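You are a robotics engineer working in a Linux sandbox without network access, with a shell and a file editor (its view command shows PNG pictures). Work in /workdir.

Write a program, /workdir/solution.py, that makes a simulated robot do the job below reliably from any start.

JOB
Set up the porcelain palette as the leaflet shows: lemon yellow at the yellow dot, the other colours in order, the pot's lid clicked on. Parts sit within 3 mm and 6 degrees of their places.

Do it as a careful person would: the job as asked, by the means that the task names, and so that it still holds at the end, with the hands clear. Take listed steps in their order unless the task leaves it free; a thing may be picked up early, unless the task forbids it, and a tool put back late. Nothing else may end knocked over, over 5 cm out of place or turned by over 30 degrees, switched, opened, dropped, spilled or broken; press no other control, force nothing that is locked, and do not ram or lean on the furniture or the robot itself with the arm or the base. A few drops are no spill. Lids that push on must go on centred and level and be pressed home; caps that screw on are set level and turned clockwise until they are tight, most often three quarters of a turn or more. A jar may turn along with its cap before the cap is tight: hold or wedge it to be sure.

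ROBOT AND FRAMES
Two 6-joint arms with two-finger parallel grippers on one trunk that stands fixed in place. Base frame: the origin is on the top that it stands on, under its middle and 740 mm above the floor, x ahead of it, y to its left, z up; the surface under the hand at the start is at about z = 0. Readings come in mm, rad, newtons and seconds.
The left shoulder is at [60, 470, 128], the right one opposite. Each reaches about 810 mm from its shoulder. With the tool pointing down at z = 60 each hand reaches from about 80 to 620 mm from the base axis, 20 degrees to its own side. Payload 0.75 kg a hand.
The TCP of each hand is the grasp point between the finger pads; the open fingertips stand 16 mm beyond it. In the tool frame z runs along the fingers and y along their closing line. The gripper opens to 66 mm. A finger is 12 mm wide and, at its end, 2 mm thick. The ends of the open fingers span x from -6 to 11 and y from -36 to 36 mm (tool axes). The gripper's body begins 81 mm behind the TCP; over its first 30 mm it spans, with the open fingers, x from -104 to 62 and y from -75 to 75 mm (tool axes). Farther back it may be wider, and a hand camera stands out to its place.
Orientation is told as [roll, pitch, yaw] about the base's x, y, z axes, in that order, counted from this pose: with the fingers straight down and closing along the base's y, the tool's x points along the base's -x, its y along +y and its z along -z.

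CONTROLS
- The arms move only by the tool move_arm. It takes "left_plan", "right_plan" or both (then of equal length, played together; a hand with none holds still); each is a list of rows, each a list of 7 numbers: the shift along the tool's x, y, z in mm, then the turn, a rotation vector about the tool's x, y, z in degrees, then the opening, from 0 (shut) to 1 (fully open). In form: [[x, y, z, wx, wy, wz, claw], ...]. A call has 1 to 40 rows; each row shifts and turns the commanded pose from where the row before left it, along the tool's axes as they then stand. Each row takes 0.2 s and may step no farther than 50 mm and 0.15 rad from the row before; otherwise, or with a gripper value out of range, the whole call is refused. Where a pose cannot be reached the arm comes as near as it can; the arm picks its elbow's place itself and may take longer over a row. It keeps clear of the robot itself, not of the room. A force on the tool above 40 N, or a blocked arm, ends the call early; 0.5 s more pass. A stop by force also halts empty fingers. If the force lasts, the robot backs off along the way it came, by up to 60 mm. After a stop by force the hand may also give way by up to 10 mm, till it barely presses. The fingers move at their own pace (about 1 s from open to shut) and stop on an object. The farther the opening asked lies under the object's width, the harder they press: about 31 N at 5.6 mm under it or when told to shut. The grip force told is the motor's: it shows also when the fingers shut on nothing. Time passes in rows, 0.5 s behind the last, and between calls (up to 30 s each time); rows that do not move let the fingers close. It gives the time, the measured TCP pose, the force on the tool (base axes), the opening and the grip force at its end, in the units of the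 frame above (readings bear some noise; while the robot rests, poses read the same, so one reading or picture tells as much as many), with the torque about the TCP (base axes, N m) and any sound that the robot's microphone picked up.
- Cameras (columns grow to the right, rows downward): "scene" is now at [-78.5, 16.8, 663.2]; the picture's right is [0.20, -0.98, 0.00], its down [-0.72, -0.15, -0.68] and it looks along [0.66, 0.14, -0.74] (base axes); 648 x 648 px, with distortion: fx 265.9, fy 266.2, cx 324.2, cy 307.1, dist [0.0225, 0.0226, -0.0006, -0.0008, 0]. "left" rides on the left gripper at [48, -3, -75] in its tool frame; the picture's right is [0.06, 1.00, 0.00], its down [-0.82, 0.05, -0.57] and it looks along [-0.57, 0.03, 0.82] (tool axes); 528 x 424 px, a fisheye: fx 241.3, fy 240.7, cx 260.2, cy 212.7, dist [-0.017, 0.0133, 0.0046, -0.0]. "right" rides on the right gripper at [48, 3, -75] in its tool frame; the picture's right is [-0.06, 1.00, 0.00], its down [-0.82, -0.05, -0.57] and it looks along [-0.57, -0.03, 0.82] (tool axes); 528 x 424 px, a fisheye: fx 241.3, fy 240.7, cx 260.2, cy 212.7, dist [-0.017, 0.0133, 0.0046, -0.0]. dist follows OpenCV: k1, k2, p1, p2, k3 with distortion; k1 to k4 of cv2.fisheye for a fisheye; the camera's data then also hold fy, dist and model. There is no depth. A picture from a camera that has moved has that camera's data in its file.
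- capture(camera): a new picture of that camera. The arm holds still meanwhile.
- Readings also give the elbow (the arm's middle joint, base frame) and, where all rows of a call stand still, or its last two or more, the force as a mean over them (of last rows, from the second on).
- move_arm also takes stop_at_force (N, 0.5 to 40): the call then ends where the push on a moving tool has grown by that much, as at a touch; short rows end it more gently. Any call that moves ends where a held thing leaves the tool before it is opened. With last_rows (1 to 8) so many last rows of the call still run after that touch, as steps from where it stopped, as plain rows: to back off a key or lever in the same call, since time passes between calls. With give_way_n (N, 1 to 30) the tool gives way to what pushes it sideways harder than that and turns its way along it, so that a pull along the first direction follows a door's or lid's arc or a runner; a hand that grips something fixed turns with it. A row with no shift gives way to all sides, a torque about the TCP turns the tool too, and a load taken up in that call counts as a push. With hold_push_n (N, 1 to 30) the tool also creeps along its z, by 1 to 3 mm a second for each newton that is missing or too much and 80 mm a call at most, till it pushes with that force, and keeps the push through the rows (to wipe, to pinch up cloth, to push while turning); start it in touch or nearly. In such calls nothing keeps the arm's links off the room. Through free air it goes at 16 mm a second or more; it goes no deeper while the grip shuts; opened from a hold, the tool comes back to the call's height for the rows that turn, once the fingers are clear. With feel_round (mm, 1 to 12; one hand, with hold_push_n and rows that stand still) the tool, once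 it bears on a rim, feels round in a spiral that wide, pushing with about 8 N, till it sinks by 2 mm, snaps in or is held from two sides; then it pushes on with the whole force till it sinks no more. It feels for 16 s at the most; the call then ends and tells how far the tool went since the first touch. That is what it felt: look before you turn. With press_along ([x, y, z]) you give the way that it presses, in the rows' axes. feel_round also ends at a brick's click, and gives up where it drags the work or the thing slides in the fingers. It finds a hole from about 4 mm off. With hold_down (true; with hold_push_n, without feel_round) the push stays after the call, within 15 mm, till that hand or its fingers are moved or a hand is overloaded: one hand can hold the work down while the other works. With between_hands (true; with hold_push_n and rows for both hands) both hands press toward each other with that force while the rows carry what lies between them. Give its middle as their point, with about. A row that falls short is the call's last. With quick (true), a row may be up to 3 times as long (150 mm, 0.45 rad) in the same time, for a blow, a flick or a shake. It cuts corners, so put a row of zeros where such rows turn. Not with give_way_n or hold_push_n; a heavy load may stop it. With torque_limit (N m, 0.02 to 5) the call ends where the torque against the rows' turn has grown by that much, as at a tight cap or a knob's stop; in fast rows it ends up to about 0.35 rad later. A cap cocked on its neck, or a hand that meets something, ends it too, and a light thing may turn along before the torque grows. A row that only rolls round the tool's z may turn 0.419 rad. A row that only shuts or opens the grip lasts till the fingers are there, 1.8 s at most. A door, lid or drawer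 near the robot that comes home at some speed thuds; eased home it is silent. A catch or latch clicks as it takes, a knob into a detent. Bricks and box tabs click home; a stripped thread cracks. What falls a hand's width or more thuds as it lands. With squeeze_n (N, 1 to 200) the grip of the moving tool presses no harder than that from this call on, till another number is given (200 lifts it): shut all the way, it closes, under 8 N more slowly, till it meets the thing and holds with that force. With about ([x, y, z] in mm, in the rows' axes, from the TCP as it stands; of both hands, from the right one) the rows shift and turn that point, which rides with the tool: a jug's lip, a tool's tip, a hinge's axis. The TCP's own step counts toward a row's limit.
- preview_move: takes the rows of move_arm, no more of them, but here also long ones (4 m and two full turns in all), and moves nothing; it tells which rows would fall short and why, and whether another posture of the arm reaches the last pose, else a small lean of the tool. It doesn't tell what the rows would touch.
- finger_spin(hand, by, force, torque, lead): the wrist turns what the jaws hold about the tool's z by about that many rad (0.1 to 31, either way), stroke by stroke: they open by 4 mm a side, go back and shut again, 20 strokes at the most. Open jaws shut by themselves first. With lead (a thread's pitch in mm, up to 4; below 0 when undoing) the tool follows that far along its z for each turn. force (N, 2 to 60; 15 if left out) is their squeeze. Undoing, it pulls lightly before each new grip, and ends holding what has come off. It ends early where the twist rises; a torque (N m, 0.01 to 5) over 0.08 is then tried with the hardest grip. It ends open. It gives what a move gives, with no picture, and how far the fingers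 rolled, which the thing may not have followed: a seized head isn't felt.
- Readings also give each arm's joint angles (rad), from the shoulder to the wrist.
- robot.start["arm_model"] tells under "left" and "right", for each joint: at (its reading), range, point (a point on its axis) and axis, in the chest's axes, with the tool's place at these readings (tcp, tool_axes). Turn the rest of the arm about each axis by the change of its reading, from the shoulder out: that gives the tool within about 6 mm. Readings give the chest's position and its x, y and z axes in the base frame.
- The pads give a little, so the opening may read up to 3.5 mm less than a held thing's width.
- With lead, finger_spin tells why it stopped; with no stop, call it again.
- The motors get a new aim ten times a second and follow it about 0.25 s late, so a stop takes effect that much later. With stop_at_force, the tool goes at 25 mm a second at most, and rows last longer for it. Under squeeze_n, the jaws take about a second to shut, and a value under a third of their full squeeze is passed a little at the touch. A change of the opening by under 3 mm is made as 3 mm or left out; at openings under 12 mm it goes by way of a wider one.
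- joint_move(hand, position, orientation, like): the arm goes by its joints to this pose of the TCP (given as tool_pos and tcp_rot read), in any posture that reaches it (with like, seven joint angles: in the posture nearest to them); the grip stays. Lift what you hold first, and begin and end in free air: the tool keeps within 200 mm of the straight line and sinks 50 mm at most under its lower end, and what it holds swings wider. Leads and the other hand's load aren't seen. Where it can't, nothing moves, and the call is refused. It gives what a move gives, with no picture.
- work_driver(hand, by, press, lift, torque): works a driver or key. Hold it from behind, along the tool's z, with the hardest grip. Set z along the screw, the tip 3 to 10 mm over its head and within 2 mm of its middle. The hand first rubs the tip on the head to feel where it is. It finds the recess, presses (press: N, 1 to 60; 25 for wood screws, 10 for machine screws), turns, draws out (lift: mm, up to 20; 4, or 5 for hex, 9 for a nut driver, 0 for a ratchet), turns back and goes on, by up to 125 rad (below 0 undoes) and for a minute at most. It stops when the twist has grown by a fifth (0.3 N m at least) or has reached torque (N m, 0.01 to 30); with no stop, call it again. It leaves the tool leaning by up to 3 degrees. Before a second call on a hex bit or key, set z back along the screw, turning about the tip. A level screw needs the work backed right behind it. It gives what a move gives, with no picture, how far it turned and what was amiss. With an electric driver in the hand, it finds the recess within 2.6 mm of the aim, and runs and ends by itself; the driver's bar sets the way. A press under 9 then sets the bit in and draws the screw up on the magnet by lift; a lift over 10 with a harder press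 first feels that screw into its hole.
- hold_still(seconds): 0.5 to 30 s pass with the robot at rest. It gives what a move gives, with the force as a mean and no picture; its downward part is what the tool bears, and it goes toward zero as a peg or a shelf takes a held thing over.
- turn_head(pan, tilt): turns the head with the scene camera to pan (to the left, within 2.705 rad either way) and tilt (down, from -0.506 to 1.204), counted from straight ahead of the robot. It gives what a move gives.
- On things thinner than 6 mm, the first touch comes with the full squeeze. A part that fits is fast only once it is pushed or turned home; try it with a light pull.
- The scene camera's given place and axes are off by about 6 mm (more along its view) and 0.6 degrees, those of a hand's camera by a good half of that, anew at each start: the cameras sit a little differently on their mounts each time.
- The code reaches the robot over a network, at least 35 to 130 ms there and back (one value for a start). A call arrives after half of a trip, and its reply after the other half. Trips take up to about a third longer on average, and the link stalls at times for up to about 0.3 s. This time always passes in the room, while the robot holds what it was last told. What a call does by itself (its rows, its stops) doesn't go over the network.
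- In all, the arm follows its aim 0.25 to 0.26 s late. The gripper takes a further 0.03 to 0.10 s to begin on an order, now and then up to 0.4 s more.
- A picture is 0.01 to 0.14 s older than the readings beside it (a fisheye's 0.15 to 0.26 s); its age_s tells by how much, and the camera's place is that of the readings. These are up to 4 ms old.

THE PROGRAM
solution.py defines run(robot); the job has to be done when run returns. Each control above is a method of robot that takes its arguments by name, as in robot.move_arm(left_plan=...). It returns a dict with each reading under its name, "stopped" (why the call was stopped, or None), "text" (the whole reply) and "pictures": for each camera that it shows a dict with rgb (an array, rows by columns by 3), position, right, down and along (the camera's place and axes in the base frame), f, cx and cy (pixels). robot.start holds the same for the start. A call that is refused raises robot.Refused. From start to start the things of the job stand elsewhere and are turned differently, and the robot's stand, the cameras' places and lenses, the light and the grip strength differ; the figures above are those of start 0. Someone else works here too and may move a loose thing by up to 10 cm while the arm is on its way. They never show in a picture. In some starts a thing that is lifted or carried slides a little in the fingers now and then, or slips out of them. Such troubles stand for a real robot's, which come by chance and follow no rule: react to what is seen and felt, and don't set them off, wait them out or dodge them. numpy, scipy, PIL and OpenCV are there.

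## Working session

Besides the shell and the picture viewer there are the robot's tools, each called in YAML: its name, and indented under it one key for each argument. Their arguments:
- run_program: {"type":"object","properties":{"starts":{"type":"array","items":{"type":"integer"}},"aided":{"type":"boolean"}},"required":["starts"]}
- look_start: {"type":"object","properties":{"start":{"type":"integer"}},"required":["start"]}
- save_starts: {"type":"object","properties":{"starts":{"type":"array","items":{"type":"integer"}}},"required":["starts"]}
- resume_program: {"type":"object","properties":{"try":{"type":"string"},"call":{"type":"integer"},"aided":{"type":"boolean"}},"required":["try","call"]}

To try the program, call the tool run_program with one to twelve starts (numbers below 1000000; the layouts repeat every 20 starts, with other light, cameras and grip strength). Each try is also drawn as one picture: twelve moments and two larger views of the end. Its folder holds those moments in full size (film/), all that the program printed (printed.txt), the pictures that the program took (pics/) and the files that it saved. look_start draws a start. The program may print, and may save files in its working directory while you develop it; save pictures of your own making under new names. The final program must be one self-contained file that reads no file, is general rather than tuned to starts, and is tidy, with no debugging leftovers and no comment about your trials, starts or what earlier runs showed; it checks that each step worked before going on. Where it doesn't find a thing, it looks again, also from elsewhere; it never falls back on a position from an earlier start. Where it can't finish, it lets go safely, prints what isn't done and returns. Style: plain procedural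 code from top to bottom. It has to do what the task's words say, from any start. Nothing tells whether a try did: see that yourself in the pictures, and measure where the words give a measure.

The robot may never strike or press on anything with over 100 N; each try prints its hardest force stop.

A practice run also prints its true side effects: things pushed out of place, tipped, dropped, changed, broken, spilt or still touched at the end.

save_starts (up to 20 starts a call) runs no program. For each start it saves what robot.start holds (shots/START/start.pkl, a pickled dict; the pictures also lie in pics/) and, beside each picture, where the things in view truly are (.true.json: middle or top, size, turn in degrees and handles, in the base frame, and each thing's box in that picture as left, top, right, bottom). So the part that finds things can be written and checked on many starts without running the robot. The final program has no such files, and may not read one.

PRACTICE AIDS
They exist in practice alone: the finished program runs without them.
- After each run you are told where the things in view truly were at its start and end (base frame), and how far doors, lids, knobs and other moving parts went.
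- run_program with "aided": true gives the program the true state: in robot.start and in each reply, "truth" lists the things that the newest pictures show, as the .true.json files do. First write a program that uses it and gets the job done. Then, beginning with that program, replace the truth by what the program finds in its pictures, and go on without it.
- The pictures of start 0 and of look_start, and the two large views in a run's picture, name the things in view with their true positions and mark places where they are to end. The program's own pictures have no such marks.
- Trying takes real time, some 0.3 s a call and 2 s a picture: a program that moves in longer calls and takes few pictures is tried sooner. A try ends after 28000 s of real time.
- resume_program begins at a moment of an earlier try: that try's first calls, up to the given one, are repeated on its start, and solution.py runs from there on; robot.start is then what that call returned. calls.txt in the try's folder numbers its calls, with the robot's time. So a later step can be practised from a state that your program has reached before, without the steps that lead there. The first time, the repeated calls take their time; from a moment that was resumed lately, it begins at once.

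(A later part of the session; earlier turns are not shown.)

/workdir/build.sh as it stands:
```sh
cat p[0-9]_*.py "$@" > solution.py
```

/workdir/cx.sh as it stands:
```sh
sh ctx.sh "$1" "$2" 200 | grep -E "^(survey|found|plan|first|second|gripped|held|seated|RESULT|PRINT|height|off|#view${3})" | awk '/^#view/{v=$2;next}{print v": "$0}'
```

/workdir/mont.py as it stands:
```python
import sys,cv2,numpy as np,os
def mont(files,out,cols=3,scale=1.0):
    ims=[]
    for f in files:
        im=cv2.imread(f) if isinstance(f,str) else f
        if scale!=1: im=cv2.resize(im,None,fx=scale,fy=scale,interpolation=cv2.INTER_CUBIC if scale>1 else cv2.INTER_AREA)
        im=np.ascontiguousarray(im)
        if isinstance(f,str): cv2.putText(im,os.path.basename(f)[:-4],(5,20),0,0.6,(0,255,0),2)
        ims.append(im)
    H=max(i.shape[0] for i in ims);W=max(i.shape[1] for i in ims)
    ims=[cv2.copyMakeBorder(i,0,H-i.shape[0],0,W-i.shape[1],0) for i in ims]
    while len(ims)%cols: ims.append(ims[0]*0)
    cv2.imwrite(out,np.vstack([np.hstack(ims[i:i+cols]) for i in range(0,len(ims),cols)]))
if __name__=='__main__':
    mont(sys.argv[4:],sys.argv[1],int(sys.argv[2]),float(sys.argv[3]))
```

```bash
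cd /workdir && cat p5_plan.py; cat devlog.py devdrop.py ctx.sh
```

```text
# ---------------------------------------------------------------- choosing grips

BLOCKED = 100.0
BODY = np.array([(x, y, -81.0) for x in (-104, -62, -20, 20, 62) for y in (-75, -37, 0, 37, 75)])
FLANKS = np.array([(x, y, -81.0) for x in (-35, 35) for y in (-75, 75)] + [(-20, 0, -200), (20, 0, -200)])
TIP_HEIGHT = dict(well=9.5, cup=9.5, pot=28.0, lid=2.5)


def list_grips(kind):
    """Ways to hold a kind of part: the tool's pose in its frame, the width held, a cost, and if it can be seated so."""
    grips = []
    for yaw in range(0, 360, 90 if kind == "well" else 30):
        across = kind == "well" and yaw % 180 == 90
        width = 2 * RADIUS[kind] if kind != "well" else 39.0 if across else 50.0
        for lean in (0, 10, -10, 20, -20, -28):
            pose = flat(0, 0, TIP_HEIGHT[kind] + 4, yaw) @ DOWN @ twist([0, 0, 0, 0, lean, 0]) @ shift(-3, 0, -12.3)
            grips.append(dict(name=(yaw, lean), pose=pose, width=width, cost=(lean / 20) ** 2 + 0.5 * across, seats=not across))
    return grips


def finger_room(tool, width, others):
    """The least gap between the closed fingers or the gripper's body and the other parts."""
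    fingers = [(x, side * (width / 2 + thickness), z) for side in (-1, 1)
               for x, thickness, z in ((-2, 2, 16), (3, 2, 16), (8, 2, 16), (-4, 4, 4), (11, 4, 4),
                                       (-8, 9, -14), (16, 9, -14))]
    points = np.vstack([carry(tool, np.array(fingers, float)), carry(tool, BODY) - (0, 0, 12)])
    room = 30.0
    for kind, pose in others:
        if norm(pose[:2, 3] - tool[:2, 3]) < 170:
            local = carry(inv(pose), points)
            room = min(room, outside(kind, local)[local[:, 2] < HEIGHT[kind] + 2].min(initial=room))
    return room


def ramp(value, start, limit):
    share = max(0.0, (value - start) / (limit - start))
    return 3 * share ** 2 if share < 1 else BLOCKED


def strain(job, arm, tool):
    """How awkward a tool pose is: near the end of the reach or the roll, the arm's foot, the leaflet or the mast."""
    wrist = carry(tool, np.array([0, 0, -200.0])) - arm["point"][1]
    roll = abs(wrap(yaw_of(tool @ DOWN) - np.degrees(np.arctan2(wrist[1], wrist[0]))))
    body, outward = carry(tool, BODY), (tool[:3, 3] - arm["point"][1])[:2]
    inmost = ((carry(tool, FLANKS) - arm["point"][1])[:, :2] @ outward).min() / norm(outward)
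    return (ramp(norm(wrist + (0, 0, 45)), 525, 592) + ramp(roll, 135, 166) + ramp(inmost, 132, 108)
            + ramp((body[:, 0] - 0.5 * body[:, 2]).max() - job["leaflet"], -15, 10)
            + ramp(norm(body[:, :2], axis=1).min(), 80, 45) + ramp(body[:, 2].min(), 70, 45))


def spare_spot(job, others):
    """A free place on the table in front of the palette, within reach of both arms."""
    def badness(spot):
        edge = abs(carry(inv(job["palette"]), spot[:3, 3])[:2]).max() - HALF_PLATE
        crowd = min([norm(pose[:2, 3] - spot[:2, 3]) for _, pose in others] + [200])
        return ramp(edge, 60, 38) + ramp(crowd, 100, 65) + norm(spot[:2, 3] - (160, 0)) / 60

    return min((shift(x, y) for x in range(110, 200, 10) for y in range(-120, 121, 30)), key=badness)


def best_goal(job, arm, grip, goals, others):
    """The cost and the pose of the easiest of some places for a part that is held in a grip."""
    costs = [extra + strain(job, arm, goal @ grip["pose"]) for extra, goal in goals]
    costs = [cost + ramp(finger_room(goal @ grip["pose"], grip["width"], others), 14, 4) if cost < BLOCKED else cost
             for cost, (_, goal) in zip(costs, goals)]
    return min(costs), goals[np.argmin(costs)][1]


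def seats_of(job, part):
    """The poses in which a part may end; a round one may be turned at will."""
    return [(0.0, job["palette"] @ part["seat"] @ flat(0, 0, 0, yaw))
            for yaw in range(0, 360, 360 if part["kind"] == "well" else 30)]


def other_parts(job, part):
    """The kinds and surveyed poses of what the gripper has to keep clear of."""
    return [(other["kind"], job["palette"] @ other["seat"] if other["placed"] else other["pose"])
            for other in job["parts"] if other is not part and (other["placed"] or other["pose"] is not None)
            and (part["kind"], other["kind"]) != ("lid", "pot")]


def list_plans(job, part):
    """For each arm and grip, where the part had best be taken: to its seat or, for a new grip, to the table."""
    grips, others, plans = list_grips(part["kind"]), other_parts(job, part), []
    for arm in job["arms"]:
        for grip in grips:
            cost, goal = best_goal(job, arm, grip, seats_of(job, part), others)
            if grip["seats"] and cost < BLOCKED:
                plans.append(dict(arm=arm, grip=grip, goal=goal, cost=cost + grip["cost"], final=True))
    spot = spare_spot(job, others)
    spots = [(3.0 + min([plan["cost"] + strain(job, plan["arm"], goal @ plan["grip"]["pose"]) for plan in plans],
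                        default=BLOCKED), goal) for goal in (spot @ flat(0, 0, 0, yaw) for yaw in range(0, 360, 30))]
    for arm in job["arms"]:
        for grip in grips:
            cost, goal = best_goal(job, arm, grip, spots, others)
            plans.append(dict(arm=arm, grip=grip, goal=goal, cost=cost + grip["cost"], final=False))
    for plan in plans:
        plan["cost"] += 2 * part["failed"].count((plan["arm"]["name"], plan["grip"]["name"]))
    return plans


def choose_plan(job, plans, pose, others):
    """The cheapest plan whose grip is free and within reach for a part at this pose."""
    def total(plan):
        tool = pose @ plan["grip"]["pose"]
        return plan["cost"] + strain(job, plan["arm"], tool) + ramp(finger_room(tool, plan["grip"]["width"], others), 14, 4)

    for cost, plan in sorted(((total(plan), plan) for plan in plans), key=lambda pair: pair[0]):
        arm, grip = plan["arm"], plan["grip"]["pose"]
        if cost < BLOCKED / 2 and can_reach(arm, pose @ grip) and can_reach(arm, plan["goal"] @ grip):
            note("plan", arm["name"], round(cost, 2), plan["final"], untwist(DOWN @ grip)[3:])
            return plan
    raise RuntimeError("no grip is free and within reach")


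def clear_height(start, end, others):
    """How high the foot of what is carried has to be on its way."""
    line = np.linspace(start[:2, 3], end[:2, 3], 30)
    return 25 + max([RIB_TOP] + [pose[2, 3] + HEIGHT[kind] for kind, pose in others
                                 if norm(line - pose[:2, 3], axis=1).min() < 85])




import pickle as _pickle, time as _time
_LOG=[];_TXT=[];_CALLS=[0]
np.set_printoptions(precision=1,suppress=True,linewidth=200)
def note(*a):
    _TXT.append(' '.join(f'{x:.2f}' if isinstance(x,float) else str(x) for x in a)); _LOG.append(('note',a))
_print=print
def print(*a):
    _print(*a); note('PRINT',*a)
_make_view=make_view
def make_view(p):
    v=_make_view(p); v['id']=len([l for l in _LOG if l[0]=='view']); _LOG.append(('view',{k:x for k,x in p.items() if k!='rgb'})); _TXT.append(f"#view {v['id']} call {_CALLS[0]}"); return v
_hand_view=hand_view
def hand_view(arm):
    v=_hand_view(arm); _LOG.append(('hand',v['id'],arm['name'],arm['read'],arm['mount'],arm['width'])); return v
_locate_part=locate_part
def locate_part(view,kind,guess,*a,**k):
    r=_locate_part(view,kind,guess,*a,**k); _LOG.append(('part',view['id'],kind,guess,r)); return r
_locate_palette=locate_palette
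def locate_palette(view,placed,guess,*a,**k):
    r=_locate_palette(view,placed,guess,*a,**k); _LOG.append(('palette',view['id'],[p['name'] for p in placed],guess,r)); return r
class _Robot:
    def __init__(s,r): s.r=r; s.start=r.start; s.Refused=r.Refused
    def __getattr__(s,n):
        def f(**k):
            _CALLS[0]+=1; r=getattr(s.r,n)(**k)
            if n!='capture' and n!='preview_move':
                extra=[l for l in r['text'].split('\n') if not l.startswith(('time_s','left_','right_','chest','head pan','left joints allow','right joints allow','stops so far'))]
                if extra or r['stopped']: note('TEXT',_CALLS[0],n,r['stopped'],extra)
            return r
        return f
_run=run
def run(robot):
    try: _run(_Robot(robot))
    finally:
        open('notes.txt','w').write('\n'.join(_TXT)+'\n'); _pickle.dump(_LOG,open('log.pkl','wb'))

_rng=[None];_dropped=set()
_put_in=put_in
def put_in(job,part,plan):
    arm=plan['arm']
    if _rng[0] is None: _rng[0]=np.random.default_rng(int(abs(job['palette'][0,3]*1000)))
    if part['name'] in _dropped: return _put_in(job,part,plan)
    _dropped.add(part['name'])
    seat = inv(job["palette"]) @ plan["goal"]
    palette = offset_near(arm, plan["goal"]) @ job["palette"]
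    goal = shift(z=45) @ palette @ seat @ inv(arm["held"])
    height = clear_height(arm["read"], goal, other_parts(job, part)) + goal[2, 3] - seat[2, 3] - 45
    poses=way_to(arm,goal,height);poses+=poses[-1:]*2
    steps=[arm['aim']]
    for pose in poses:
        last, step = steps[-1], untwist(inv(steps[-1]) @ pose)
        count = int(max(1, np.ceil(max(norm(step[:3]) / 45, norm(step[3:]) / 8))))
        steps += [last @ twist(step * k / count) for k in range(1, count + 1)]
    r=int(_rng[0].integers(min(3,len(steps)-3),len(steps)-2))
    rows,arm['aim']=rows_to(steps[0],steps[1:r+3],0.0)
    for row in rows[r:]: row[6]=1.0
    for first in range(0,len(rows),40): take_readings(arm,arm['robot'].move_arm(**{arm['name']+'_plan':rows[first:first+40]}))
    note('DROP',part['name'],r,len(steps),(steps[r+1]@arm['held'])[:3,3])
    arm['part']=None;arm['opening']=FULL_OPENING
    raise RuntimeError('dropped on purpose')
# usage: ctx.sh run "part name"
grep -v "^settle" runs/$1/notes.txt | awk -v p="===== $2" '/^=====/{on=($0==p)} on' | sed 's/(np.float32.*float32))//' | cut -c1-${3:-170}
```

```bash
cd /workdir && cat p6_job.py; cat dev.py
```

```text
# ---------------------------------------------------------------- looking round

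WORKSPACE = (680, -680, 60, 520)


def placed_parts(job):
    return [part for part in job["parts"] if part["placed"]]


def taken_seats(job):
    return [job["palette"] @ part["seat"] for part in placed_parts(job)]


def share_out_cups(job):
    """The cups are all alike: give each free corner the nearest."""
    cups = [part for part in job["parts"] if part["kind"] == "cup" and not part["placed"] and part["pose"] is not None]
    poses = [cup["pose"] for cup in cups]
    gaps = [[norm((job["palette"] @ cup["seat"] - pose)[:2, 3]) ** 2 for pose in poses] for cup in cups]
    for row, column in zip(*linear_sum_assignment(np.reshape(gaps, (len(cups), len(cups))))):
        cups[row]["pose"] = poses[column]


def survey(job, wanted):
    """Find the palette and the parts that are still to be placed; tells whether the wanted one was seen."""
    robot, loose = job["robot"], [part for part in job["parts"] if not part["placed"]]
    for head in (None, (0.5, 0.9), (-0.5, 0.9), (0.0, 0.95)):
        if head:
            robot.turn_head(pan=head[0], tilt=head[1])
            robot.hold_still(seconds=0.5)
        view = make_view(robot.capture(camera="scene")["pictures"]["scene"])
        palette = find_palette(view, placed_parts(job))
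        if palette is None:
            continue
        job["palette"] = palette
        expected = {part["name"]: part["pose"] for part in loose if part["pose"] is not None}
        found = find_parts(view, loose, WORKSPACE, TRAY, expected, taken_seats(job) + wanted["misses"][-2:])
        for part in loose:
            if part["name"] in found and not part["known"]:
                part["pose"] = found[part["name"]]
        share_out_cups(job)
        job["leaflet"] = max(job["leaflet"], palette[0, 3] + HALF_PLATE * abs(palette[0, :2]).sum() + 5)
        note("survey", palette[:2, 3], yaw_of(palette), MERIT["pal"], len(found), len(loose), round(MERIT.get(wanted["name"], 0), 2))
        if wanted["known"] or wanted["name"] in found:
            return True
    if job["palette"] is None:
        raise RuntimeError("the palette is not found")
    return False


def search_by_hand(job, wanted):
    """Look for a part with the hands' cameras, all over the table."""
    loose = [part for part in job["parts"] if not part["placed"]]
    for arm in job["arms"]:
        side = np.sign(arm["point"][1][1])
        for x, y in ((380, 450), (380, 250), (380, 50), (220, 50), (220, 200)):
            play(arm, way_to(arm, shift(x, side * y, 170) @ DOWN, 170), rest=2)
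            area = (side * y + 180, side * y - 180, x - 160, x + 140)
            view = hand_view(arm)
            for floor in FLOORS:
                found = find_parts(view, loose, area, floor, {}, taken_seats(job) + wanted["misses"][-2:])
                if wanted["name"] in found:
                    wanted["pose"] = found[wanted["name"]]
                    return park(arm)
        park(arm)
    wanted["misses"] = []
    raise RuntimeError("not found")


# ---------------------------------------------------------------- picking up

FLOORS = (TRAY, RIB_TOP + 2, FLOOR + HEIGHT["well"])


def random_trials(spread):
    return np.array([twist(step) for step in np.random.default_rng(0).normal(0, spread, (4000, 6))])


def confirmed(view, parts, found, rise):
    """Those of the roughly found parts whose edges really show, with their poses."""
    fits = {part["name"]: locate_part(view, part["kind"], shift(z=rise) @ found[part["name"]], scatter(3), [3] * 6)
            for part in parts if part["name"] in found}
    return {name: pose for name, (pose, hits, share) in fits.items() if share > 0.6 and hits > 25}


def sight(view, part, near, poses, taken):
    """Tell a part from its neighbours in a close picture, whatever it stands on; gives its pose and theirs."""
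    kind, expected = part["kind"], poses[part["name"]]
    x, y, z = expected[:3, 3]
    level = (scatter(6, (-4, 0, 4) if kind == "well" else (0,), (-5, 0, 5)), [5, 5, 8, 4, 4, 6])
    aslant = (random_trials([7, 7, 7, 13, 13, 7]), [5, 5, 8, 8, 8, 8])
    for trials, spread in (level, aslant):
        for floor in [z] + [floor for floor in FLOORS if abs(floor - z) > 7]:
            found = find_parts(view, near, (y + 150, y - 150, x - 150, x + 150), floor, poses, taken)
            note("found", floor, {name: round(float(MERIT[name]), 2) for name in found})
            guesses = [shift(z=floor - z) @ expected]
            if part["name"] in found:
                spot = found[part["name"]]
                guesses.append(spot if kind == "well" else flat(*spot[:3, 3], yaw_of(expected)))
            seen, hits, share = max((locate_part(view, kind, guess, trials, spread) for guess in guesses), key=lambda fit: fit[2] * (fit[1] > 25))
            note("first", seen[:3, 3], seen[:3, 3] - (x, y, z), seen[:2, 2] * 57, yaw_of(seen), hits, share)
            if share > 0.7 and hits > 25:
                return seen, confirmed(view, near, found, seen[2, 3] - floor)
    part["misses"].append(part["pose"])
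    raise RuntimeError("not where it was seen")


def approach(job, part):
    """Hover over a part until the best grip on it lies straight below; gives the plan, its pose and its neighbours."""
    plans = list_plans(job, part)
    plan = choose_plan(job, plans, part["pose"], other_parts(job, part))
    arm = plan["arm"]
    loose = [other for other in job["parts"] if not other["placed"] and other["pose"] is not None]
    offset = offset_near(arm, part["pose"])
    poses = {other["name"]: offset @ other["pose"] for other in loose}
    taken = [(other["kind"], offset @ job["palette"] @ other["seat"]) for other in placed_parts(job)]
    for loyalty in (1, 4, 8, 8):
        pose, plan["cost"] = poses[part["name"]], plan["cost"] - loyalty
        hover = shift(z=65) @ pose @ plan["grip"]["pose"]
        play(arm, way_to(arm, hover, clear_height(arm["read"], hover, other_parts(job, part)) + 20), rest=2)
        near = [other for other in loose if norm(poses[other["name"]][:2, 3] - pose[:2, 3]) < 190]
        seen, found = sight(hand_view(arm), part, near, poses, [seat for _, seat in taken])
        moved = norm(seen[:2, 3] - pose[:2, 3]) > 25
        if not moved and not arm["offsets"]:
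            poses = {name: shift(*(seen - pose)[:3, 3]) @ known for name, known in poses.items()}
        if norm(seen[:3, 3] - part["pose"][:3, 3]) < 35 and abs(seen[2, 3] - part["pose"][2, 3]) < 8:
            arm["offsets"].append((part["pose"][:2, 3], (seen - part["pose"])[:3, 3]))
        poses.update(found)
        poses[part["name"]] = seen
        part["pose"] = upright(inv(offset_near(arm, seen)) @ seen)
        others = taken + [(other["kind"], poses[other["name"]]) for other in loose if other is not part]
        before, plan = plan, choose_plan(job, [plan for plan in plans if plan["arm"] is arm], seen, others)
        if plan["grip"] is before["grip"] and not moved:
            return plan, seen, others
    raise RuntimeError("no steady view")


def pick_up(job, part):
    """Grip a part, lift it and measure how it is held; gives the plan."""
    plan, pose, others = approach(job, part)
    arm, grip, kind = plan["arm"], plan["grip"], part["kind"]
    room = finger_room(pose @ grip["pose"], grip["width"], others)
    arm["opening"] = min(FULL_OPENING, grip["width"] + (room + 8 * (not grip["seats"]) if room < 20 else 30))
    goal = shift(z=HEIGHT[kind] - TIP_HEIGHT[kind] + 14) @ pose @ grip["pose"]
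    part["failed"].append((arm["name"], grip["name"]))
    settle(arm, goal, 2.0, 3, route(arm, [goal], 20))
    pose, hits, share = locate_part(hand_view(arm), kind, pose, scatter(3), [3, 3, 3, 3, 3, 3])
    note("second", pose[:3, 3], pose[:2, 2] * 57, yaw_of(pose), hits, share, room)
    if share < 0.5 or hits < 20:
        raise RuntimeError("not clearly seen")
    goal = pose @ grip["pose"]
    if norm(settle(arm, goal, 1.5, 3, route(arm, [shift(z=2) @ goal], 10), 0.8)) > 5:
        raise RuntimeError("the fingers do not get round it")
    set_opening(arm, 0, rest=6)
    note("gripped", arm["width"], arm["reply"][arm["name"] + "_grip_force"])
    if not -5 < arm["width"] - grip["width"] < 3:
        raise RuntimeError("missed")
    part["failed"].pop()
    gap = (inv(arm["read"]) @ pose - inv(grip["pose"]))[:3, 3]
    arm.update(part=part, grip=grip["pose"], held=shift(gap[0], 0, gap[2]) @ inv(grip["pose"]), source=pose)
    play(arm, route(arm, [shift(z=25) @ goal], 10), rest=2)
    track(arm, hand_view(arm), True)
    return plan


def slides(held, turns):
    """How a held part may have slid down the pads and swung between them."""
    return [inv(held) @ twist([x, 0, 10 + z, 0, turn, 0]) @ shift(z=-10) @ held
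            for x in np.arange(-6, 6.1, 1.5) for z in np.arange(-1.5, 11, 1.5) for turn in turns]


def track(arm, view, fresh=False):
    """Check in a picture how the part is held; its known pose stands unless another fits clearly better."""
    kind, pose = arm["part"]["kind"], arm["read"] @ arm["held"]
    if arm["width"] < 25:
        raise RuntimeError("slipped out")
    fits = [locate_part(view, kind, pose, [], [spread] * 6) for spread in (0.02, 2)]
    if fits[0][2] < 0.3 and (fits[1][2] < 0.6 or fits[1][0][2, 3] < pose[2, 3] - 1.5):
        fits += [locate_part(view, kind, pose, slides(arm["held"], turns), [2, 2, 2, 1, 1, 1])
                 for turns in ([0], [-12, -8, -4, 4, 8, 12])]
    weights = (0.0, 1.0, 0.85, 0.75) if fresh else (1.4, 1.0, 1.0, 0.92)
    seen, hits, share = max(zip(fits, weights), key=lambda pair: pair[0][1] * pair[1])[0]
    note("held", untwist(inv(pose) @ fits[1][0]), [fit[1] for fit in fits], share, arm["width"], *(["SLID", untwist(inv(pose) @ seen)] if seen is not fits[0][0] and (not fresh or seen is not fits[1][0]) else []))
    if share < 0.3:
        raise RuntimeError("not clearly seen in the hand")
    slid = untwist(arm["grip"] @ inv(arm["read"]) @ seen)
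    if norm(slid[:3]) > 14 or norm(slid[3:]) > 12:
        raise RuntimeError("has slid too far in the fingers")
    if seen is not fits[0][0]:
        arm["held"] = inv(arm["read"]) @ seen


# ---------------------------------------------------------------- putting down

ENTRY = dict(well=5.2, cup=5.2, pot=5.2, lid=8.0)
WIDE_TRIALS = random_trials([9, 9, 4, 1.5, 1.5, 2.5])


def let_go(arm):
    """Take the load off the hand, open it and raise it."""
    if arm["width"] > 25:
        play(arm, shake(arm, arm["joints"], 4, 0.5))
        set_opening(arm, FULL_OPENING, rest=5)
    arm["part"], here = None, arm["read"]
    play(arm, route(arm, [shift(z=3) @ here, shift(z=30) @ here], 8), rest=2)
    arm["opening"] = FULL_OPENING


def set_down(job, arm, place):
    """Lower the held part at a place, given by this arm's readings, till it bears, and let go."""
    part, goal, arm["part"] = arm["part"], place @ inv(arm["held"]), None
    height = clear_height(arm["read"], goal, other_parts(job, part)) + goal[2, 3] - place[2, 3]
    settle(arm, shift(z=22) @ goal, 3.0, 2, way_to(arm, shift(z=22) @ goal, height))
    play(arm, route(arm, [shift(z=10) @ goal], 6))
    for depth in range(-1, 30, 4):
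        play(arm, shake(arm, posture(arm, shift(z=-depth) @ goal), 8, 0.7), rest=2)
        if depth > 3 and arm["read"][2, 3] - goal[2, 3] + depth > 4:
            break
    part["pose"], part["known"] = upright(inv(offset_near(arm, place)) @ arm["read"] @ arm["held"]), True
    let_go(arm)


def free_hands(job):
    """Put back whatever is still held, and park both arms."""
    for arm in job["arms"]:
        if not arm["parked"]:
            play(arm, [], rest=3)
            if arm["part"] and arm["width"] > 25:
                set_down(job, arm, arm["source"])
            elif arm["opening"] < FULL_OPENING:
                let_go(arm)
            park(arm)


def measure_palette(job, view, palette, part, pose, first=False):
    """The palette's pose in a hand's picture in which a part, at a pose, hides some of it."""
    view, placed, pivot = without_part(view, part["kind"], pose), placed_parts(job), shift(*part["seat"][:3, 3])
    found, hits, share = locate_palette(view, placed, palette, pivot, scatter(3), [2, 2, 2, 1, 1, 1])
    if first or share < 0.7:
        other = locate_palette(view, placed, palette, pivot, WIDE_TRIALS, [5, 5, 5, 3, 3, 3], True)
        if other[1] > hits * (0.97 if first else 1.1):
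            found, hits, share = other
    note("palette", untwist(inv(palette @ pivot) @ found @ pivot), hits, share)
    if share < 0.45 or hits < 30:
        raise RuntimeError("the palette is not clearly seen")
    return found


def look_down(job, arm, palette, first=False):
    """Measure the held part and the palette in one picture; gives the palette's pose."""
    view = hand_view(arm)
    track(arm, view)
    return measure_palette(job, view, palette, arm["part"], arm["read"] @ arm["held"], first)


def line_up(job, arm, palette, place, within):
    """Bring the held part to a place in the palette's frame, by sight; gives the palette's pose."""
    for _ in range(3):
        goal = palette @ place @ inv(arm["held"])
        settle(arm, goal, within, 4, route(arm, [goal], 10), 0.8)
        palette = look_down(job, arm, palette)
        miss = untwist(inv(palette @ place) @ arm["read"] @ arm["held"])
        note("off", miss)
        if norm(miss[:2]) < within + 0.3 and norm(miss[3:]) < 2:
            break
    return palette


def bear_down(arm, goal, force, radius=0.0):
    """Push down at a goal, after a small lap round it if a radius is given."""
    laps = circling(arm, goal, force, radius) if radius else []
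    reply = play(arm, laps + shake(arm, pressing(arm, goal, force), 8, 0.7), rest=2)
    note("bear", force, radius, (arm["read"] - goal)[:3, 3], reply[arm["name"] + "_mean force"])
    return reply


def sink(arm, home, rim):
    """Stir the held part till it drops over its seat's rim and push it down; home is the tool's pose there."""
    def height():
        return (arm["read"] - home)[2, 3]

    for radius in (0, 1.5, 2.5, 3.5):
        bear_down(arm, shift(z=min(height(), rim) - 1) @ home, 4, radius)
        note("height", height())
        if height() < rim - 2:
            break
    for force, radius in ((7, 0), (7, 0), (4, 2), (7, 0)):
        bear_down(arm, frame(home[:3, :3], arm["read"][:3, 3] - (0, 0, np.clip(height(), 0, 1.5))), force, radius)
        note("height", height())
        if height() < 1.3:
            break


def find_seated(job, arm, part, palette, first=False):
    """Measure a part that has been let go in the palette; gives the palette's pose, the part's in it, and if it is home."""
    view, kind = hand_view(arm), part["kind"]
    palette = measure_palette(job, view, palette, part, palette @ part["seat"], first)
    seat = palette @ part["seat"]
    at_home = locate_part(view, kind, seat, scatter(1.5), [0.7, 0.7, 0.4, 0.3, 0.3, 1], True)
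    anywhere = locate_part(view, kind, seat, scatter(4.5, heights=(0, 4, 8)), [2] * 6, True)
    seen, hits, share = max(at_home, anywhere, key=lambda fit: fit[1])
    off = untwist(inv(seat) @ seen)
    note("RESULT", part["name"], off, hits, share, at_home[1] / max(anywhere[1], 1))
    if share < 0.45:
        raise RuntimeError("not clearly seen in its place")
    home = norm(off[:2]) < 2.5 and off[2] < 2.2 and norm(off[3:]) < 4 and (at_home[1] > 0.84 * hits or kind == "lid")
    return palette, inv(palette) @ seen, home


def put_in(job, part, plan):
    """Bring the held part over its seat, work it in, let go and check how it sits."""
    arm, rim = plan["arm"], ENTRY[part["kind"]]
    seat = inv(job["palette"]) @ plan["goal"]
    palette = offset_near(arm, plan["goal"]) @ job["palette"]
    goal = shift(z=45) @ palette @ seat @ inv(arm["held"])
    height = clear_height(arm["read"], goal, other_parts(job, part)) + goal[2, 3] - seat[2, 3] - 45
    settle(arm, goal, 5.0, 2, way_to(arm, goal, height))
    palette = look_down(job, arm, palette, True)
    arm["offsets"].append((plan["goal"][:2, 3], (palette @ seat - plan["goal"])[:3, 3]))
    palette = line_up(job, arm, palette, shift(z=26) @ seat, 1.8)
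    for nudge in ((0, 0), (0, 0), (1, 0), (-1, 0), (0, 1), (0, -1)):
        place = seat @ shift(*nudge)
        palette = line_up(job, arm, palette, shift(z=rim + 4) @ place, 0.7)
        sink(arm, palette @ place @ inv(arm["held"]), rim)
        palette = look_down(job, arm, palette)
        off = untwist(inv(palette @ seat) @ arm["read"] @ arm["held"])
        note("seated?", off)
        if off[2] + 25 * np.radians(norm(off[3:5])) < 3.2:
            break
        play(arm, route(arm, [shift(z=rim + 4 - off[2]) @ arm["read"]], 3))
    else:
        raise RuntimeError("does not go in")
    let_go(arm)
    part["pose"], part["known"] = plan["goal"], True
    _, pose, part["placed"] = find_seated(job, arm, part, palette)
    if not part["placed"]:
        part["pose"] = upright(job["palette"] @ pose)
        raise RuntimeError("does not sit in its place")


def press_lid(job, lid):
    """Push the lid that lies on the pot down with two fingertips, harder and harder, till it clicks."""
    free_hands(job)
    tips = [flat(0, 0, HEIGHT["lid"], yaw) @ DOWN @ twist([0, 0, 0, 0, lean, 0]) @ shift(-3, 0, -16.3)
            for lean in (0, -10) for yaw in range(-90, 91, 30)]
    seat = job["palette"] @ lid["seat"]
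    arm, tip = min(((arm, tip) for arm in job["arms"] for tip in tips),
                   key=lambda pair: strain(job, pair[0], seat @ pair[1]) + tilt_of(pair[1] @ DOWN) / 5)
    palette = offset_near(arm, seat) @ job["palette"]
    hover = shift(z=35) @ palette @ lid["seat"] @ tip
    settle(arm, hover, 5.0, 2, way_to(arm, hover, hover[2, 3]))
    palette, pose, _ = find_seated(job, arm, lid, palette, True)
    goal = palette @ shift(*pose[:3, 3]) @ tip
    arm["opening"] = 24.0
    settle(arm, shift(z=6) @ goal, 1.0, 4, route(arm, [shift(z=6) @ goal], 8), 0.8)
    for force in (5, 11, 17, 22, 27, 31, 34):
        bear_down(arm, goal, force)
        if arm["snapped"]:
            break
    play(arm, route(arm, [shift(z=35) @ goal], 8))
    set_opening(arm, FULL_OPENING)
    find_seated(job, arm, lid, palette)


# ---------------------------------------------------------------- the job

def move_part(job, part):
    """Take a part to its seat or, if it needs another grip, to the table."""
    free_hands(job)
    if not survey(job, part):
        search_by_hand(job, part)
    part["known"] = False
    plan = pick_up(job, part)
    if plan["final"]:
        put_in(job, part, plan)
    else:
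        set_down(job, plan["arm"], offset_near(plan["arm"], plan["goal"]) @ plan["goal"])


def lid_clicked(job):
    return any(arm["snapped"] for arm in job["arms"])


def attempt(job, name, step, *arguments):
    """Run a step and tell whether it went through."""
    try:
        step(job, *arguments)
        return True
    except (RuntimeError, job["robot"].Refused) as trouble:
        print(f"{name}: {trouble}")
        return False


def run(robot):
    job = dict(robot=robot, arms=[make_arm(robot, name) for name in ("right", "left")],
               parts=list_parts(), palette=None, leaflet=0.0)
    pot, lid = job["parts"][-2:]
    for arm in job["arms"]:
        attempt(job, "hand camera", calibrate_mount, arm)
    for part in job["parts"] * 2:
        if not part["placed"]: note("=====", part["name"])
        for _ in range(8):
            if not part["placed"] and (part is not lid or pot["placed"]):
                attempt(job, part["name"], move_part, part)
    for _ in range(3):
        if lid["placed"] and not lid_clicked(job):
            attempt(job, "lid", press_lid, lid)
    any(attempt(job, "hands", free_hands) for _ in range(3))
    missing = [part["name"] for part in job["parts"] if not part["placed"]] + ["the lid's click"] * (not lid_clicked(job))
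    print("Not done: " + ", ".join(missing) if missing else "The palette is set up.")
import json,pickle,glob,sys,os,time
from mont import mont
for f in sorted(glob.glob('/workdir/p[0-9]_*.py')): exec(compile(open(f).read(),f,'exec'))
np.set_printoptions(precision=2,suppress=True,linewidth=170)
def load(path):
    c=json.load(open(path+'.json')); c['rgb']=cv2.imread(path+'.png')[:,:,::-1].copy(); return c
def draw(v,uv,s=3,col=(0,0,255),im=None,r=5):
    if im is None: im=cv2.resize(np.clip(v['rgb'],0,255).astype(np.uint8)[:,:,::-1],None,fx=s,fy=s,interpolation=cv2.INTER_CUBIC)
    for p in uv: cv2.circle(im,tuple(np.round(((p+.5)*s-.5)*4).astype(int)),r,col,-1,cv2.LINE_AA,2)
    return im
def geofit(items,model,g,free,reach=2,rounds=3,least=2.):
    """items: [view,channel,pose,freemask]; refines geometry g and poses."""
    from scipy.optimize import least_squares
    for _ in range(rounds):
        M=[]
        for it in items:
            v,ch,T=it[:3];eye=inv(T)[:3,3];E=model(g,eye,it);uv,n=edge_pixels(v,T,E);d,ok=seek_edges(ch,uv,n,E[:,6],reach);ok=ok!=0;ok&=is_free(it[3],uv);M.append((eye,ok,uv+n*d[:,None],n))
        def r1(gg,it,m,x): return (((project(it[0],carry(it[2]@twist(x),model(gg,m[0],it)[:,:3]))-m[2])*m[3]).sum(1))[m[1]]
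        X=np.zeros((len(items),6))
        for k in range(6):
            H=np.eye(len(free))*1e-3;b=np.zeros(len(free));keep=[]
            for it,m,x in zip(items,M,X):
                r=r1(g,it,m,x);w=1/(1+(r/(reach/4))**2)
                A=np.array([(r1(g,it,m,x+e*1e-3)-r)/1e-3 for e in np.eye(6)]).T
                B=np.array([(r1({**g,f:g[f]+1e-3},it,m,x)-r)/1e-3 for f in free]).T
                pri=np.diag(1/np.array(it[4],float)**2); x0=untwist(inv(it[5])@it[2]@twist(x))
                Hi=inv(A.T@(A*w[:,None])+pri);C=A.T@(B*w[:,None]);a=A.T@(w*r)+pri@x0
                H+=B.T@(B*w[:,None])-C.T@Hi@C;b+=B.T@(w*r)-C.T@Hi@a;keep.append((Hi,C,a,r))
            dg=-np.linalg.solve(H,b)
            for f,d in zip(free,dg): g[f]+=d
            for x,(Hi,C,a,r) in zip(X,keep): x-=Hi@(a+C@dg)
        for it,x in zip(items,X): it[2]=it[2]@twist(x)
    r=np.concatenate([k[3] for k in keep])
    print({k:round(float(x),2) for k,x in g.items()},'med',np.median(abs(r)).round(3),'n',len(r),'sd',np.sqrt(np.diag(inv(H)))*.3)
def locate0(v,ch,model,T,span,spread,blur,step=1.5,yaws=(-4,0,4),free=None,thin=1):
    r=np.arange(-span,span+.1,step)
    G=best_guesses(v,ch,model(inv(T)[:3,3])[::thin],[T@flat(a,b,0,c) for a in r for b in r for c in yaws],blur,5,free)
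    return max((fit_edges(v,ch,model,p,spread,(7,5,4,3,2,2),free) for p in G),key=lambda f:f[1])
def view_of(l,base):
    v=make_view(base); v['rgb']=l[5].astype(np.float32); v['pose']=l[2]@l[3]
    for side in(-1,1): v['free']=blank(v,v['free'],carry(inv(l[3]),finger_outline(l[4],side)),4)
    return v
def crop(v,uv,s=3,half=80,r=4):
    c=np.clip(uv.mean(0).astype(int),half,(v['rgb'].shape[1]-half,v['rgb'].shape[0]-half))
    return draw(v,uv,s,r=r)[(c[1]-half)*s:(c[1]+half)*s,(c[0]-half)*s:(c[0]+half)*s]
def note(*a): pass
def open_run(name):
    d=glob.glob(f'/workdir/runs/{name}*')[0]; L=pickle.load(open(d+'/log.pkl','rb'))
    files=[f for f in sorted(glob.glob(d+'/pics/*.png'),key=lambda f:int(os.path.basename(f).split('_')[0])) if not os.path.basename(f).startswith('000')]
    V=[l[1] for l in L if l[0]=='view'];H={l[1]:l for l in L if l[0]=='hand'}
    assert len(V)==len(files),(len(V),len(files))
    def view(i):
        v=make_view(dict(V[i],rgb=cv2.imread(files[i])[:,:,::-1]))
        if i in H:
            _,_,name,read,mount,width=H[i];v['pose']=read@mount;v['read']=read;v['mount']=mount;v['width']=width
            v=without_fingers(v,mount,width)
        return v
    return L,view
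def show(L,view,ids,s=2,half=110,cols=4,pal=False,out='v/a.png'):
    ims=[]
    for i in ids:
        v=view(i);uv=[]
        for l in L:
            if l[0]=='part' and l[1]==i:
                T=inv(v['pose'])@l[4][0];uv.append(edge_pixels(v,T,part_edges(l[2],inv(T)[:3,3],False))[0])
        if half and uv: im=crop(v,np.vstack(uv),s,half,3)
        else: im=cv2.resize(draw(v,np.vstack(uv) if uv else [],1,r=2),None,fx=s*(2*half/528 if half else 1),fy=s*(2*half/528 if half else 1))
        im=np.ascontiguousarray(im);cv2.putText(im,str(i),(5,20),0,.7,(0,255,0),2);ims.append(im)
    mont(ims,out,cols)

def show2(items,s=3,half=75,cols=4,out='v/a.png',which=-1,gain=True):
    """items: (run, view id); overlays the chosen logged part fit; green = on an edge"""
    ims=[];cache={}
    for it in items:
        r,i=it[:2]
        if r not in cache: cache[r]=open_run(r)
        L,view=cache[r];v=view(i);ls=[l for l in L if l[0]=='part' and l[1]==i]
        l=ls[it[2] if len(it)>2 else which];T=inv(v['pose'])@l[4][0];E=part_edges(l[2],inv(T)[:3,3],False);uv,n=edge_pixels(v,T,E)
        d,ok=seek_edges(channel_of(l[2],v['rgb']),uv,n,E[:,6],2);ok=ok!=0;ok&=abs(d)<.9;fr=is_free(v,uv)
        im=draw(v,uv[ok&fr],s,(0,255,0),r=4);im=draw(v,uv[~ok&fr],s,(0,0,255),im,r=4)
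        c=np.clip(uv.mean(0).astype(int),half,(v['rgb'].shape[1]-half,v['rgb'].shape[0]-half))
        im=np.ascontiguousarray(im[(c[1]-half)*s:(c[1]+half)*s,(c[0]-half)*s:(c[0]+half)*s]);cv2.putText(im,f'{r} {i}',(5,20),0,.6,(0,255,0),2);ims.append(im)
    mont(ims,out,cols)

_RUNS={}
def view_at(o):
    if o['run'] not in _RUNS: _RUNS[o['run']]=open_run(o['run'])
    return _RUNS[o['run']][1](o['id'])
def overlay(v,kind,pose,edges,s=3,half=80,label='',ch=None):
    T=inv(v['pose'])@pose;uv,n=edge_pixels(v,T,edges);fr=is_free(v,uv)
    im=draw(v,uv[fr],s,(0,255,0),r=4)
    c=np.clip(uv.mean(0).astype(int),half,(v['rgb'].shape[1]-half,v['rgb'].shape[0]-half))
    im=np.ascontiguousarray(im[(c[1]-half)*s:(c[1]+half)*s,(c[0]-half)*s:(c[0]+half)*s]);cv2.putText(im,label,(5,20),0,.6,(0,255,0),2);return im

def showpal(items,out='v/a.png',s=1.5,cols=3):
    ims=[]
    for r,i in items:
        v=view_at(dict(run=r,id=i));L=_RUNS[r][0];l=[l for l in L if l[0]=='palette' and l[1]==i][-1]
        placed=[p for p in list_parts() if p['name'] in l[2]];T=inv(v['pose'])@l[4][0];E=palette_edges(placed,inv(T)[:3,3])
        uv,n=edge_pixels(v,T,E);d,ok=seek_edges(v['rgb'].min(2),uv,n,E[:,6],2);ok=(ok!=0)&(abs(d)<.9);fr=is_free(v,uv)
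        im=draw(v,uv[ok&fr],s,(0,255,0),r=5);im=draw(v,uv[~ok&fr],s,(0,0,255),im,r=5);cv2.putText(im,f'{r} {i}',(5,20),0,.6,(0,255,0),2);ims.append(im)
    mont(ims,out,cols)
```

```bash
cd /workdir && sh build.sh devlog.py && grep -c "dropped on purpose" solution.py; sh cx.sh 028_start16 orange | head -80; sh cx.sh 028_start16 violet | head -40
```

```text
0
26: survey [303.1  86.1] 5.26  17 17 1.13
26: plan left 7.80 False [  7.9   7.9 -89.8]
27: found 5.16 {'orange': 0.94, 'slate grey': 0.75, 'sap green': 0.73}
27: first [228.3 462.    4.3] [-0.1 -3.4 -0.8] [-0.9  1.6] -80.70 109 0.91
27: plan left 6.80 False [  7.9   7.9 -89.8]
28: second [229.9 465.1   5.1] [0.5 3.5] -80.11 107 0.99 30.00
28: gripped 37.80 33.80
29: held [-0.2  2.2  1.   0.2 -0.1 -0.5] [10, 72] 0.95 37.80
30: survey [303.2  86.1] 5.26  17 17 0.95
30: plan left 3.91 True [ 0. 10.  0.]
31: found 2.02 {'orange': 0.83}
31: first [105.9  11.8   0.4] [-7.4  5.1 -1.6] [ 1.6 -0.9] -90.24 109 0.97
31: plan left 8.15 False [  7.9   7.9 -89.8]
32: found 0.44 {'orange': 0.75}
32: first [106.5   8.1   2.1] [ 0.5 -3.7  1.6] [ 2.6 -0.5] -90.29 110 0.92
32: plan left 4.03 False [  7.9   7.9 -89.8]
33: second [109.2   7.5   2.8] [ 3.7 -0.3] -90.00 119 0.99 30.00
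33: gripped 37.40 33.50
34: held [-0.1  2.   0.2  0.9 -0.  -0.4] [27, 76] 0.94 37.40
35: survey [303.2  86.1] 5.26  17 17 0.90
35: plan left 3.79 True [ 0. 10.  0.]
36: found 2.09 {'orange': 0.92}
36: first [101.2  12.1   0.1] [-6.   3.9 -2. ] [ 1.6 -1.1] -89.81 108 0.96
36: plan left 8.47 False [  7.9   7.9 -89.8]
37: found 0.07 {'orange': 0.78}
37: first [101.9   8.2   2. ] [ 0.7 -3.9  1.9] [ 2.2 -0.6] -89.95 113 0.94
37: plan left 4.36 False [  7.9   7.9 -89.8]
38: second [104.6   8.2   2.3] [ 3.3 -0.7] -89.47 113 0.94 30.00
38: gripped 37.80 33.00
39: held [-0.1  1.6  0.7  0.3  0.  -0.1] [29, 74] 0.91 37.80
40: survey [303.1  86.1] 5.27  17 17 0.90
40: plan left 3.75 True [ 0. 10.  0.]
41: found 1.83 {'orange': 0.88}
41: first [96.1 12.7 -0.3] [-6.1  4.  -2.1] [ 1.3 -0.3] -90.57 110 0.98
41: plan left 8.96 False [  7.9   7.9 -89.8]
42: found -0.31 {'orange': 0.78}
42: first [96.7  8.9  1.6] [ 0.7 -3.8  1.9] [1.7 0. ] -90.64 110 0.92
42: plan left 4.88 False [  7.9   7.9 -89.8]
43: second [99.2  8.8  2.1] [ 3.5 -0.5] -90.19 115 0.96 30.00
43: gripped 37.60 33.30
44: held [ 0.2  1.9  1.1  0.6 -0.4  1.3] [24, 62] 0.85 37.60
45: survey [303.2  86.1] 5.26  17 17 0.88
45: plan left 3.77 True [ 0. 10.  0.]
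46: found 1.63 {'orange': 0.83}
46: first [91.  11.  -0.1] [-5.6  3.8 -1.7] [ 1.3 -1.2] -89.94 109 0.97
46: plan left 9.39 False [ 15.7  15.7 -89. ]
47: found -0.08 {'orange': 0.78}
47: first [92.2  4.8  3.9] [ 1.2 -6.2  3.9] [0.7 0.1] -90.28 120 0.97
47: plan left 4.96 False [ 15.7  15.7 -89. ]
48: second [94.4  4.7  3.8] [1.6 0.5] -89.96 121 0.98 30.00
48: gripped 38.00 32.70
49: held [-0.3  1.7  1.  -1.   0.8  0. ] [27, 78] 0.96 38.00
50: survey [303.2  86.1] 5.26  17 17 0.86
50: plan left 4.54 True [0. 0. 0.]
51: found 3.99 {'orange': 0.84}
51: first [84.4 11.  -0.6] [-5.9  4.6 -4.6] [ 1.4 -1.7] -89.29 100 0.89
51: plan left 9.93 False [ 15.7  15.7 -89. ]
52: found -0.64 {'orange': 0.78}
52: first [84.4  5.   3.7] [-0.  -6.   4.4] [ 0.9 -1. ] -89.77 124 1.00
52: plan left 5.52 False [ 15.7  15.7 -89. ]
53: second [87.1  5.   3.9] [ 2.4 -0.7] -89.45 117 0.94 30.00
53: gripped 37.60 33.00
54: held [-0.1  1.7  0.8 -0.7 -0.2  0.1] [25, 78] 0.94 37.60
125: survey [303.2  85.4] 5.26  15 16 1.33
125: PRINT violet: no grip is free and within reach
126: survey [303.2  85.4] 5.26  15 16 1.33
126: PRINT violet: no grip is free and within reach
127: survey [303.2  85.4] 5.26  15 16 1.33
127: PRINT violet: no grip is free and within reach
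128: survey [303.2  85.4] 5.26  15 16 1.33
128: PRINT violet: no grip is free and within reach
129: survey [303.2  85.4] 5.25  15 16 1.33
129: PRINT violet: no grip is free and within reach
130: survey [303.2  85.4] 5.26  15 16 1.33
130: PRINT violet: no grip is free and within reach
```

```bash
cd /workdir && sh cx.sh 028_start18 pot | head -40; for s in 15 16 17 18; do echo "== $s"; cat runs/028_start$s/printed.txt | grep -v "dropped on purpose" | uniq -c | head -70; done
```

```text
311: survey [326.1  79.6] -3.27  3 4 0.87
311: PRINT pot: no grip is free and within reach
312: survey [326.1  79.7] -3.28  3 4 0.88
312: PRINT pot: no grip is free and within reach
313: survey [326.1  79.7] -3.27  3 4 0.87
313: PRINT pot: no grip is free and within reach
314: survey [326.1  79.7] -3.27  3 4 0.88
314: PRINT pot: no grip is free and within reach
315: survey [326.1  79.7] -3.27  3 4 0.88
315: PRINT pot: no grip is free and within reach
316: survey [326.   79.6] -3.26  3 4 0.88
316: PRINT pot: no grip is free and within reach
== 15
      4 violet: not found
      2 ultramarine: has slid too far in the fingers
      2 ultramarine: not clearly seen in the hand
      1 turquoise: not where it was seen
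      1 cup 2: not where it was seen
      1 cup 2: no grip is free and within reach
      1 cup 3: not where it was seen
      5 cup 3: no grip is free and within reach
      1 Not done: violet, ultramarine, cup 3
== 16
      5 lemon yellow: no grip is free and within reach
      1 rose: not where it was seen
      1 rose: not found
      1 rose: not where it was seen
      1 rose: not found
      6 violet: no grip is free and within reach
      5 sap green: not found
      1 cup 4: not where it was seen
      1 pot: not where it was seen
      1 pot: missed
      1 pot: not where it was seen
      1 pot: missed
      1 pot: not where it was seen
      1 Not done: lemon yellow, orange, rose, violet, sap green, pot, lid, the lid's click
== 17
      5 lemon yellow: not found
      1 orange: not clearly seen
      1 cup 1: no grip is free and within reach
      1 cup 2: no grip is free and within reach
      6 cup 3: no grip is free and within reach
      6 cup 4: not found
      5 lid: not found
      1 Not done: lemon yellow, cup 3, cup 4, lid, the lid's click
== 18
      1 lamp black: not found
      1 lamp black: no grip is free and within reach
      1 lamp black: not found
      2 lamp black: no grip is free and within reach
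      1 cup 2: not where it was seen
      1 cup 2: no grip is free and within reach
      1 cup 2: stopped in row 3 (left hand): the force on the tool passed its limit at 40 N (the readings are from after the stop); the commanded pose is now the measured one
      1 cup 3: not where it was seen
      5 cup 3: no grip is free and within reach
      6 pot: no grip is free and within reach
      1 Not done: lamp black, cup 3, pot, lid, the lid's click
```

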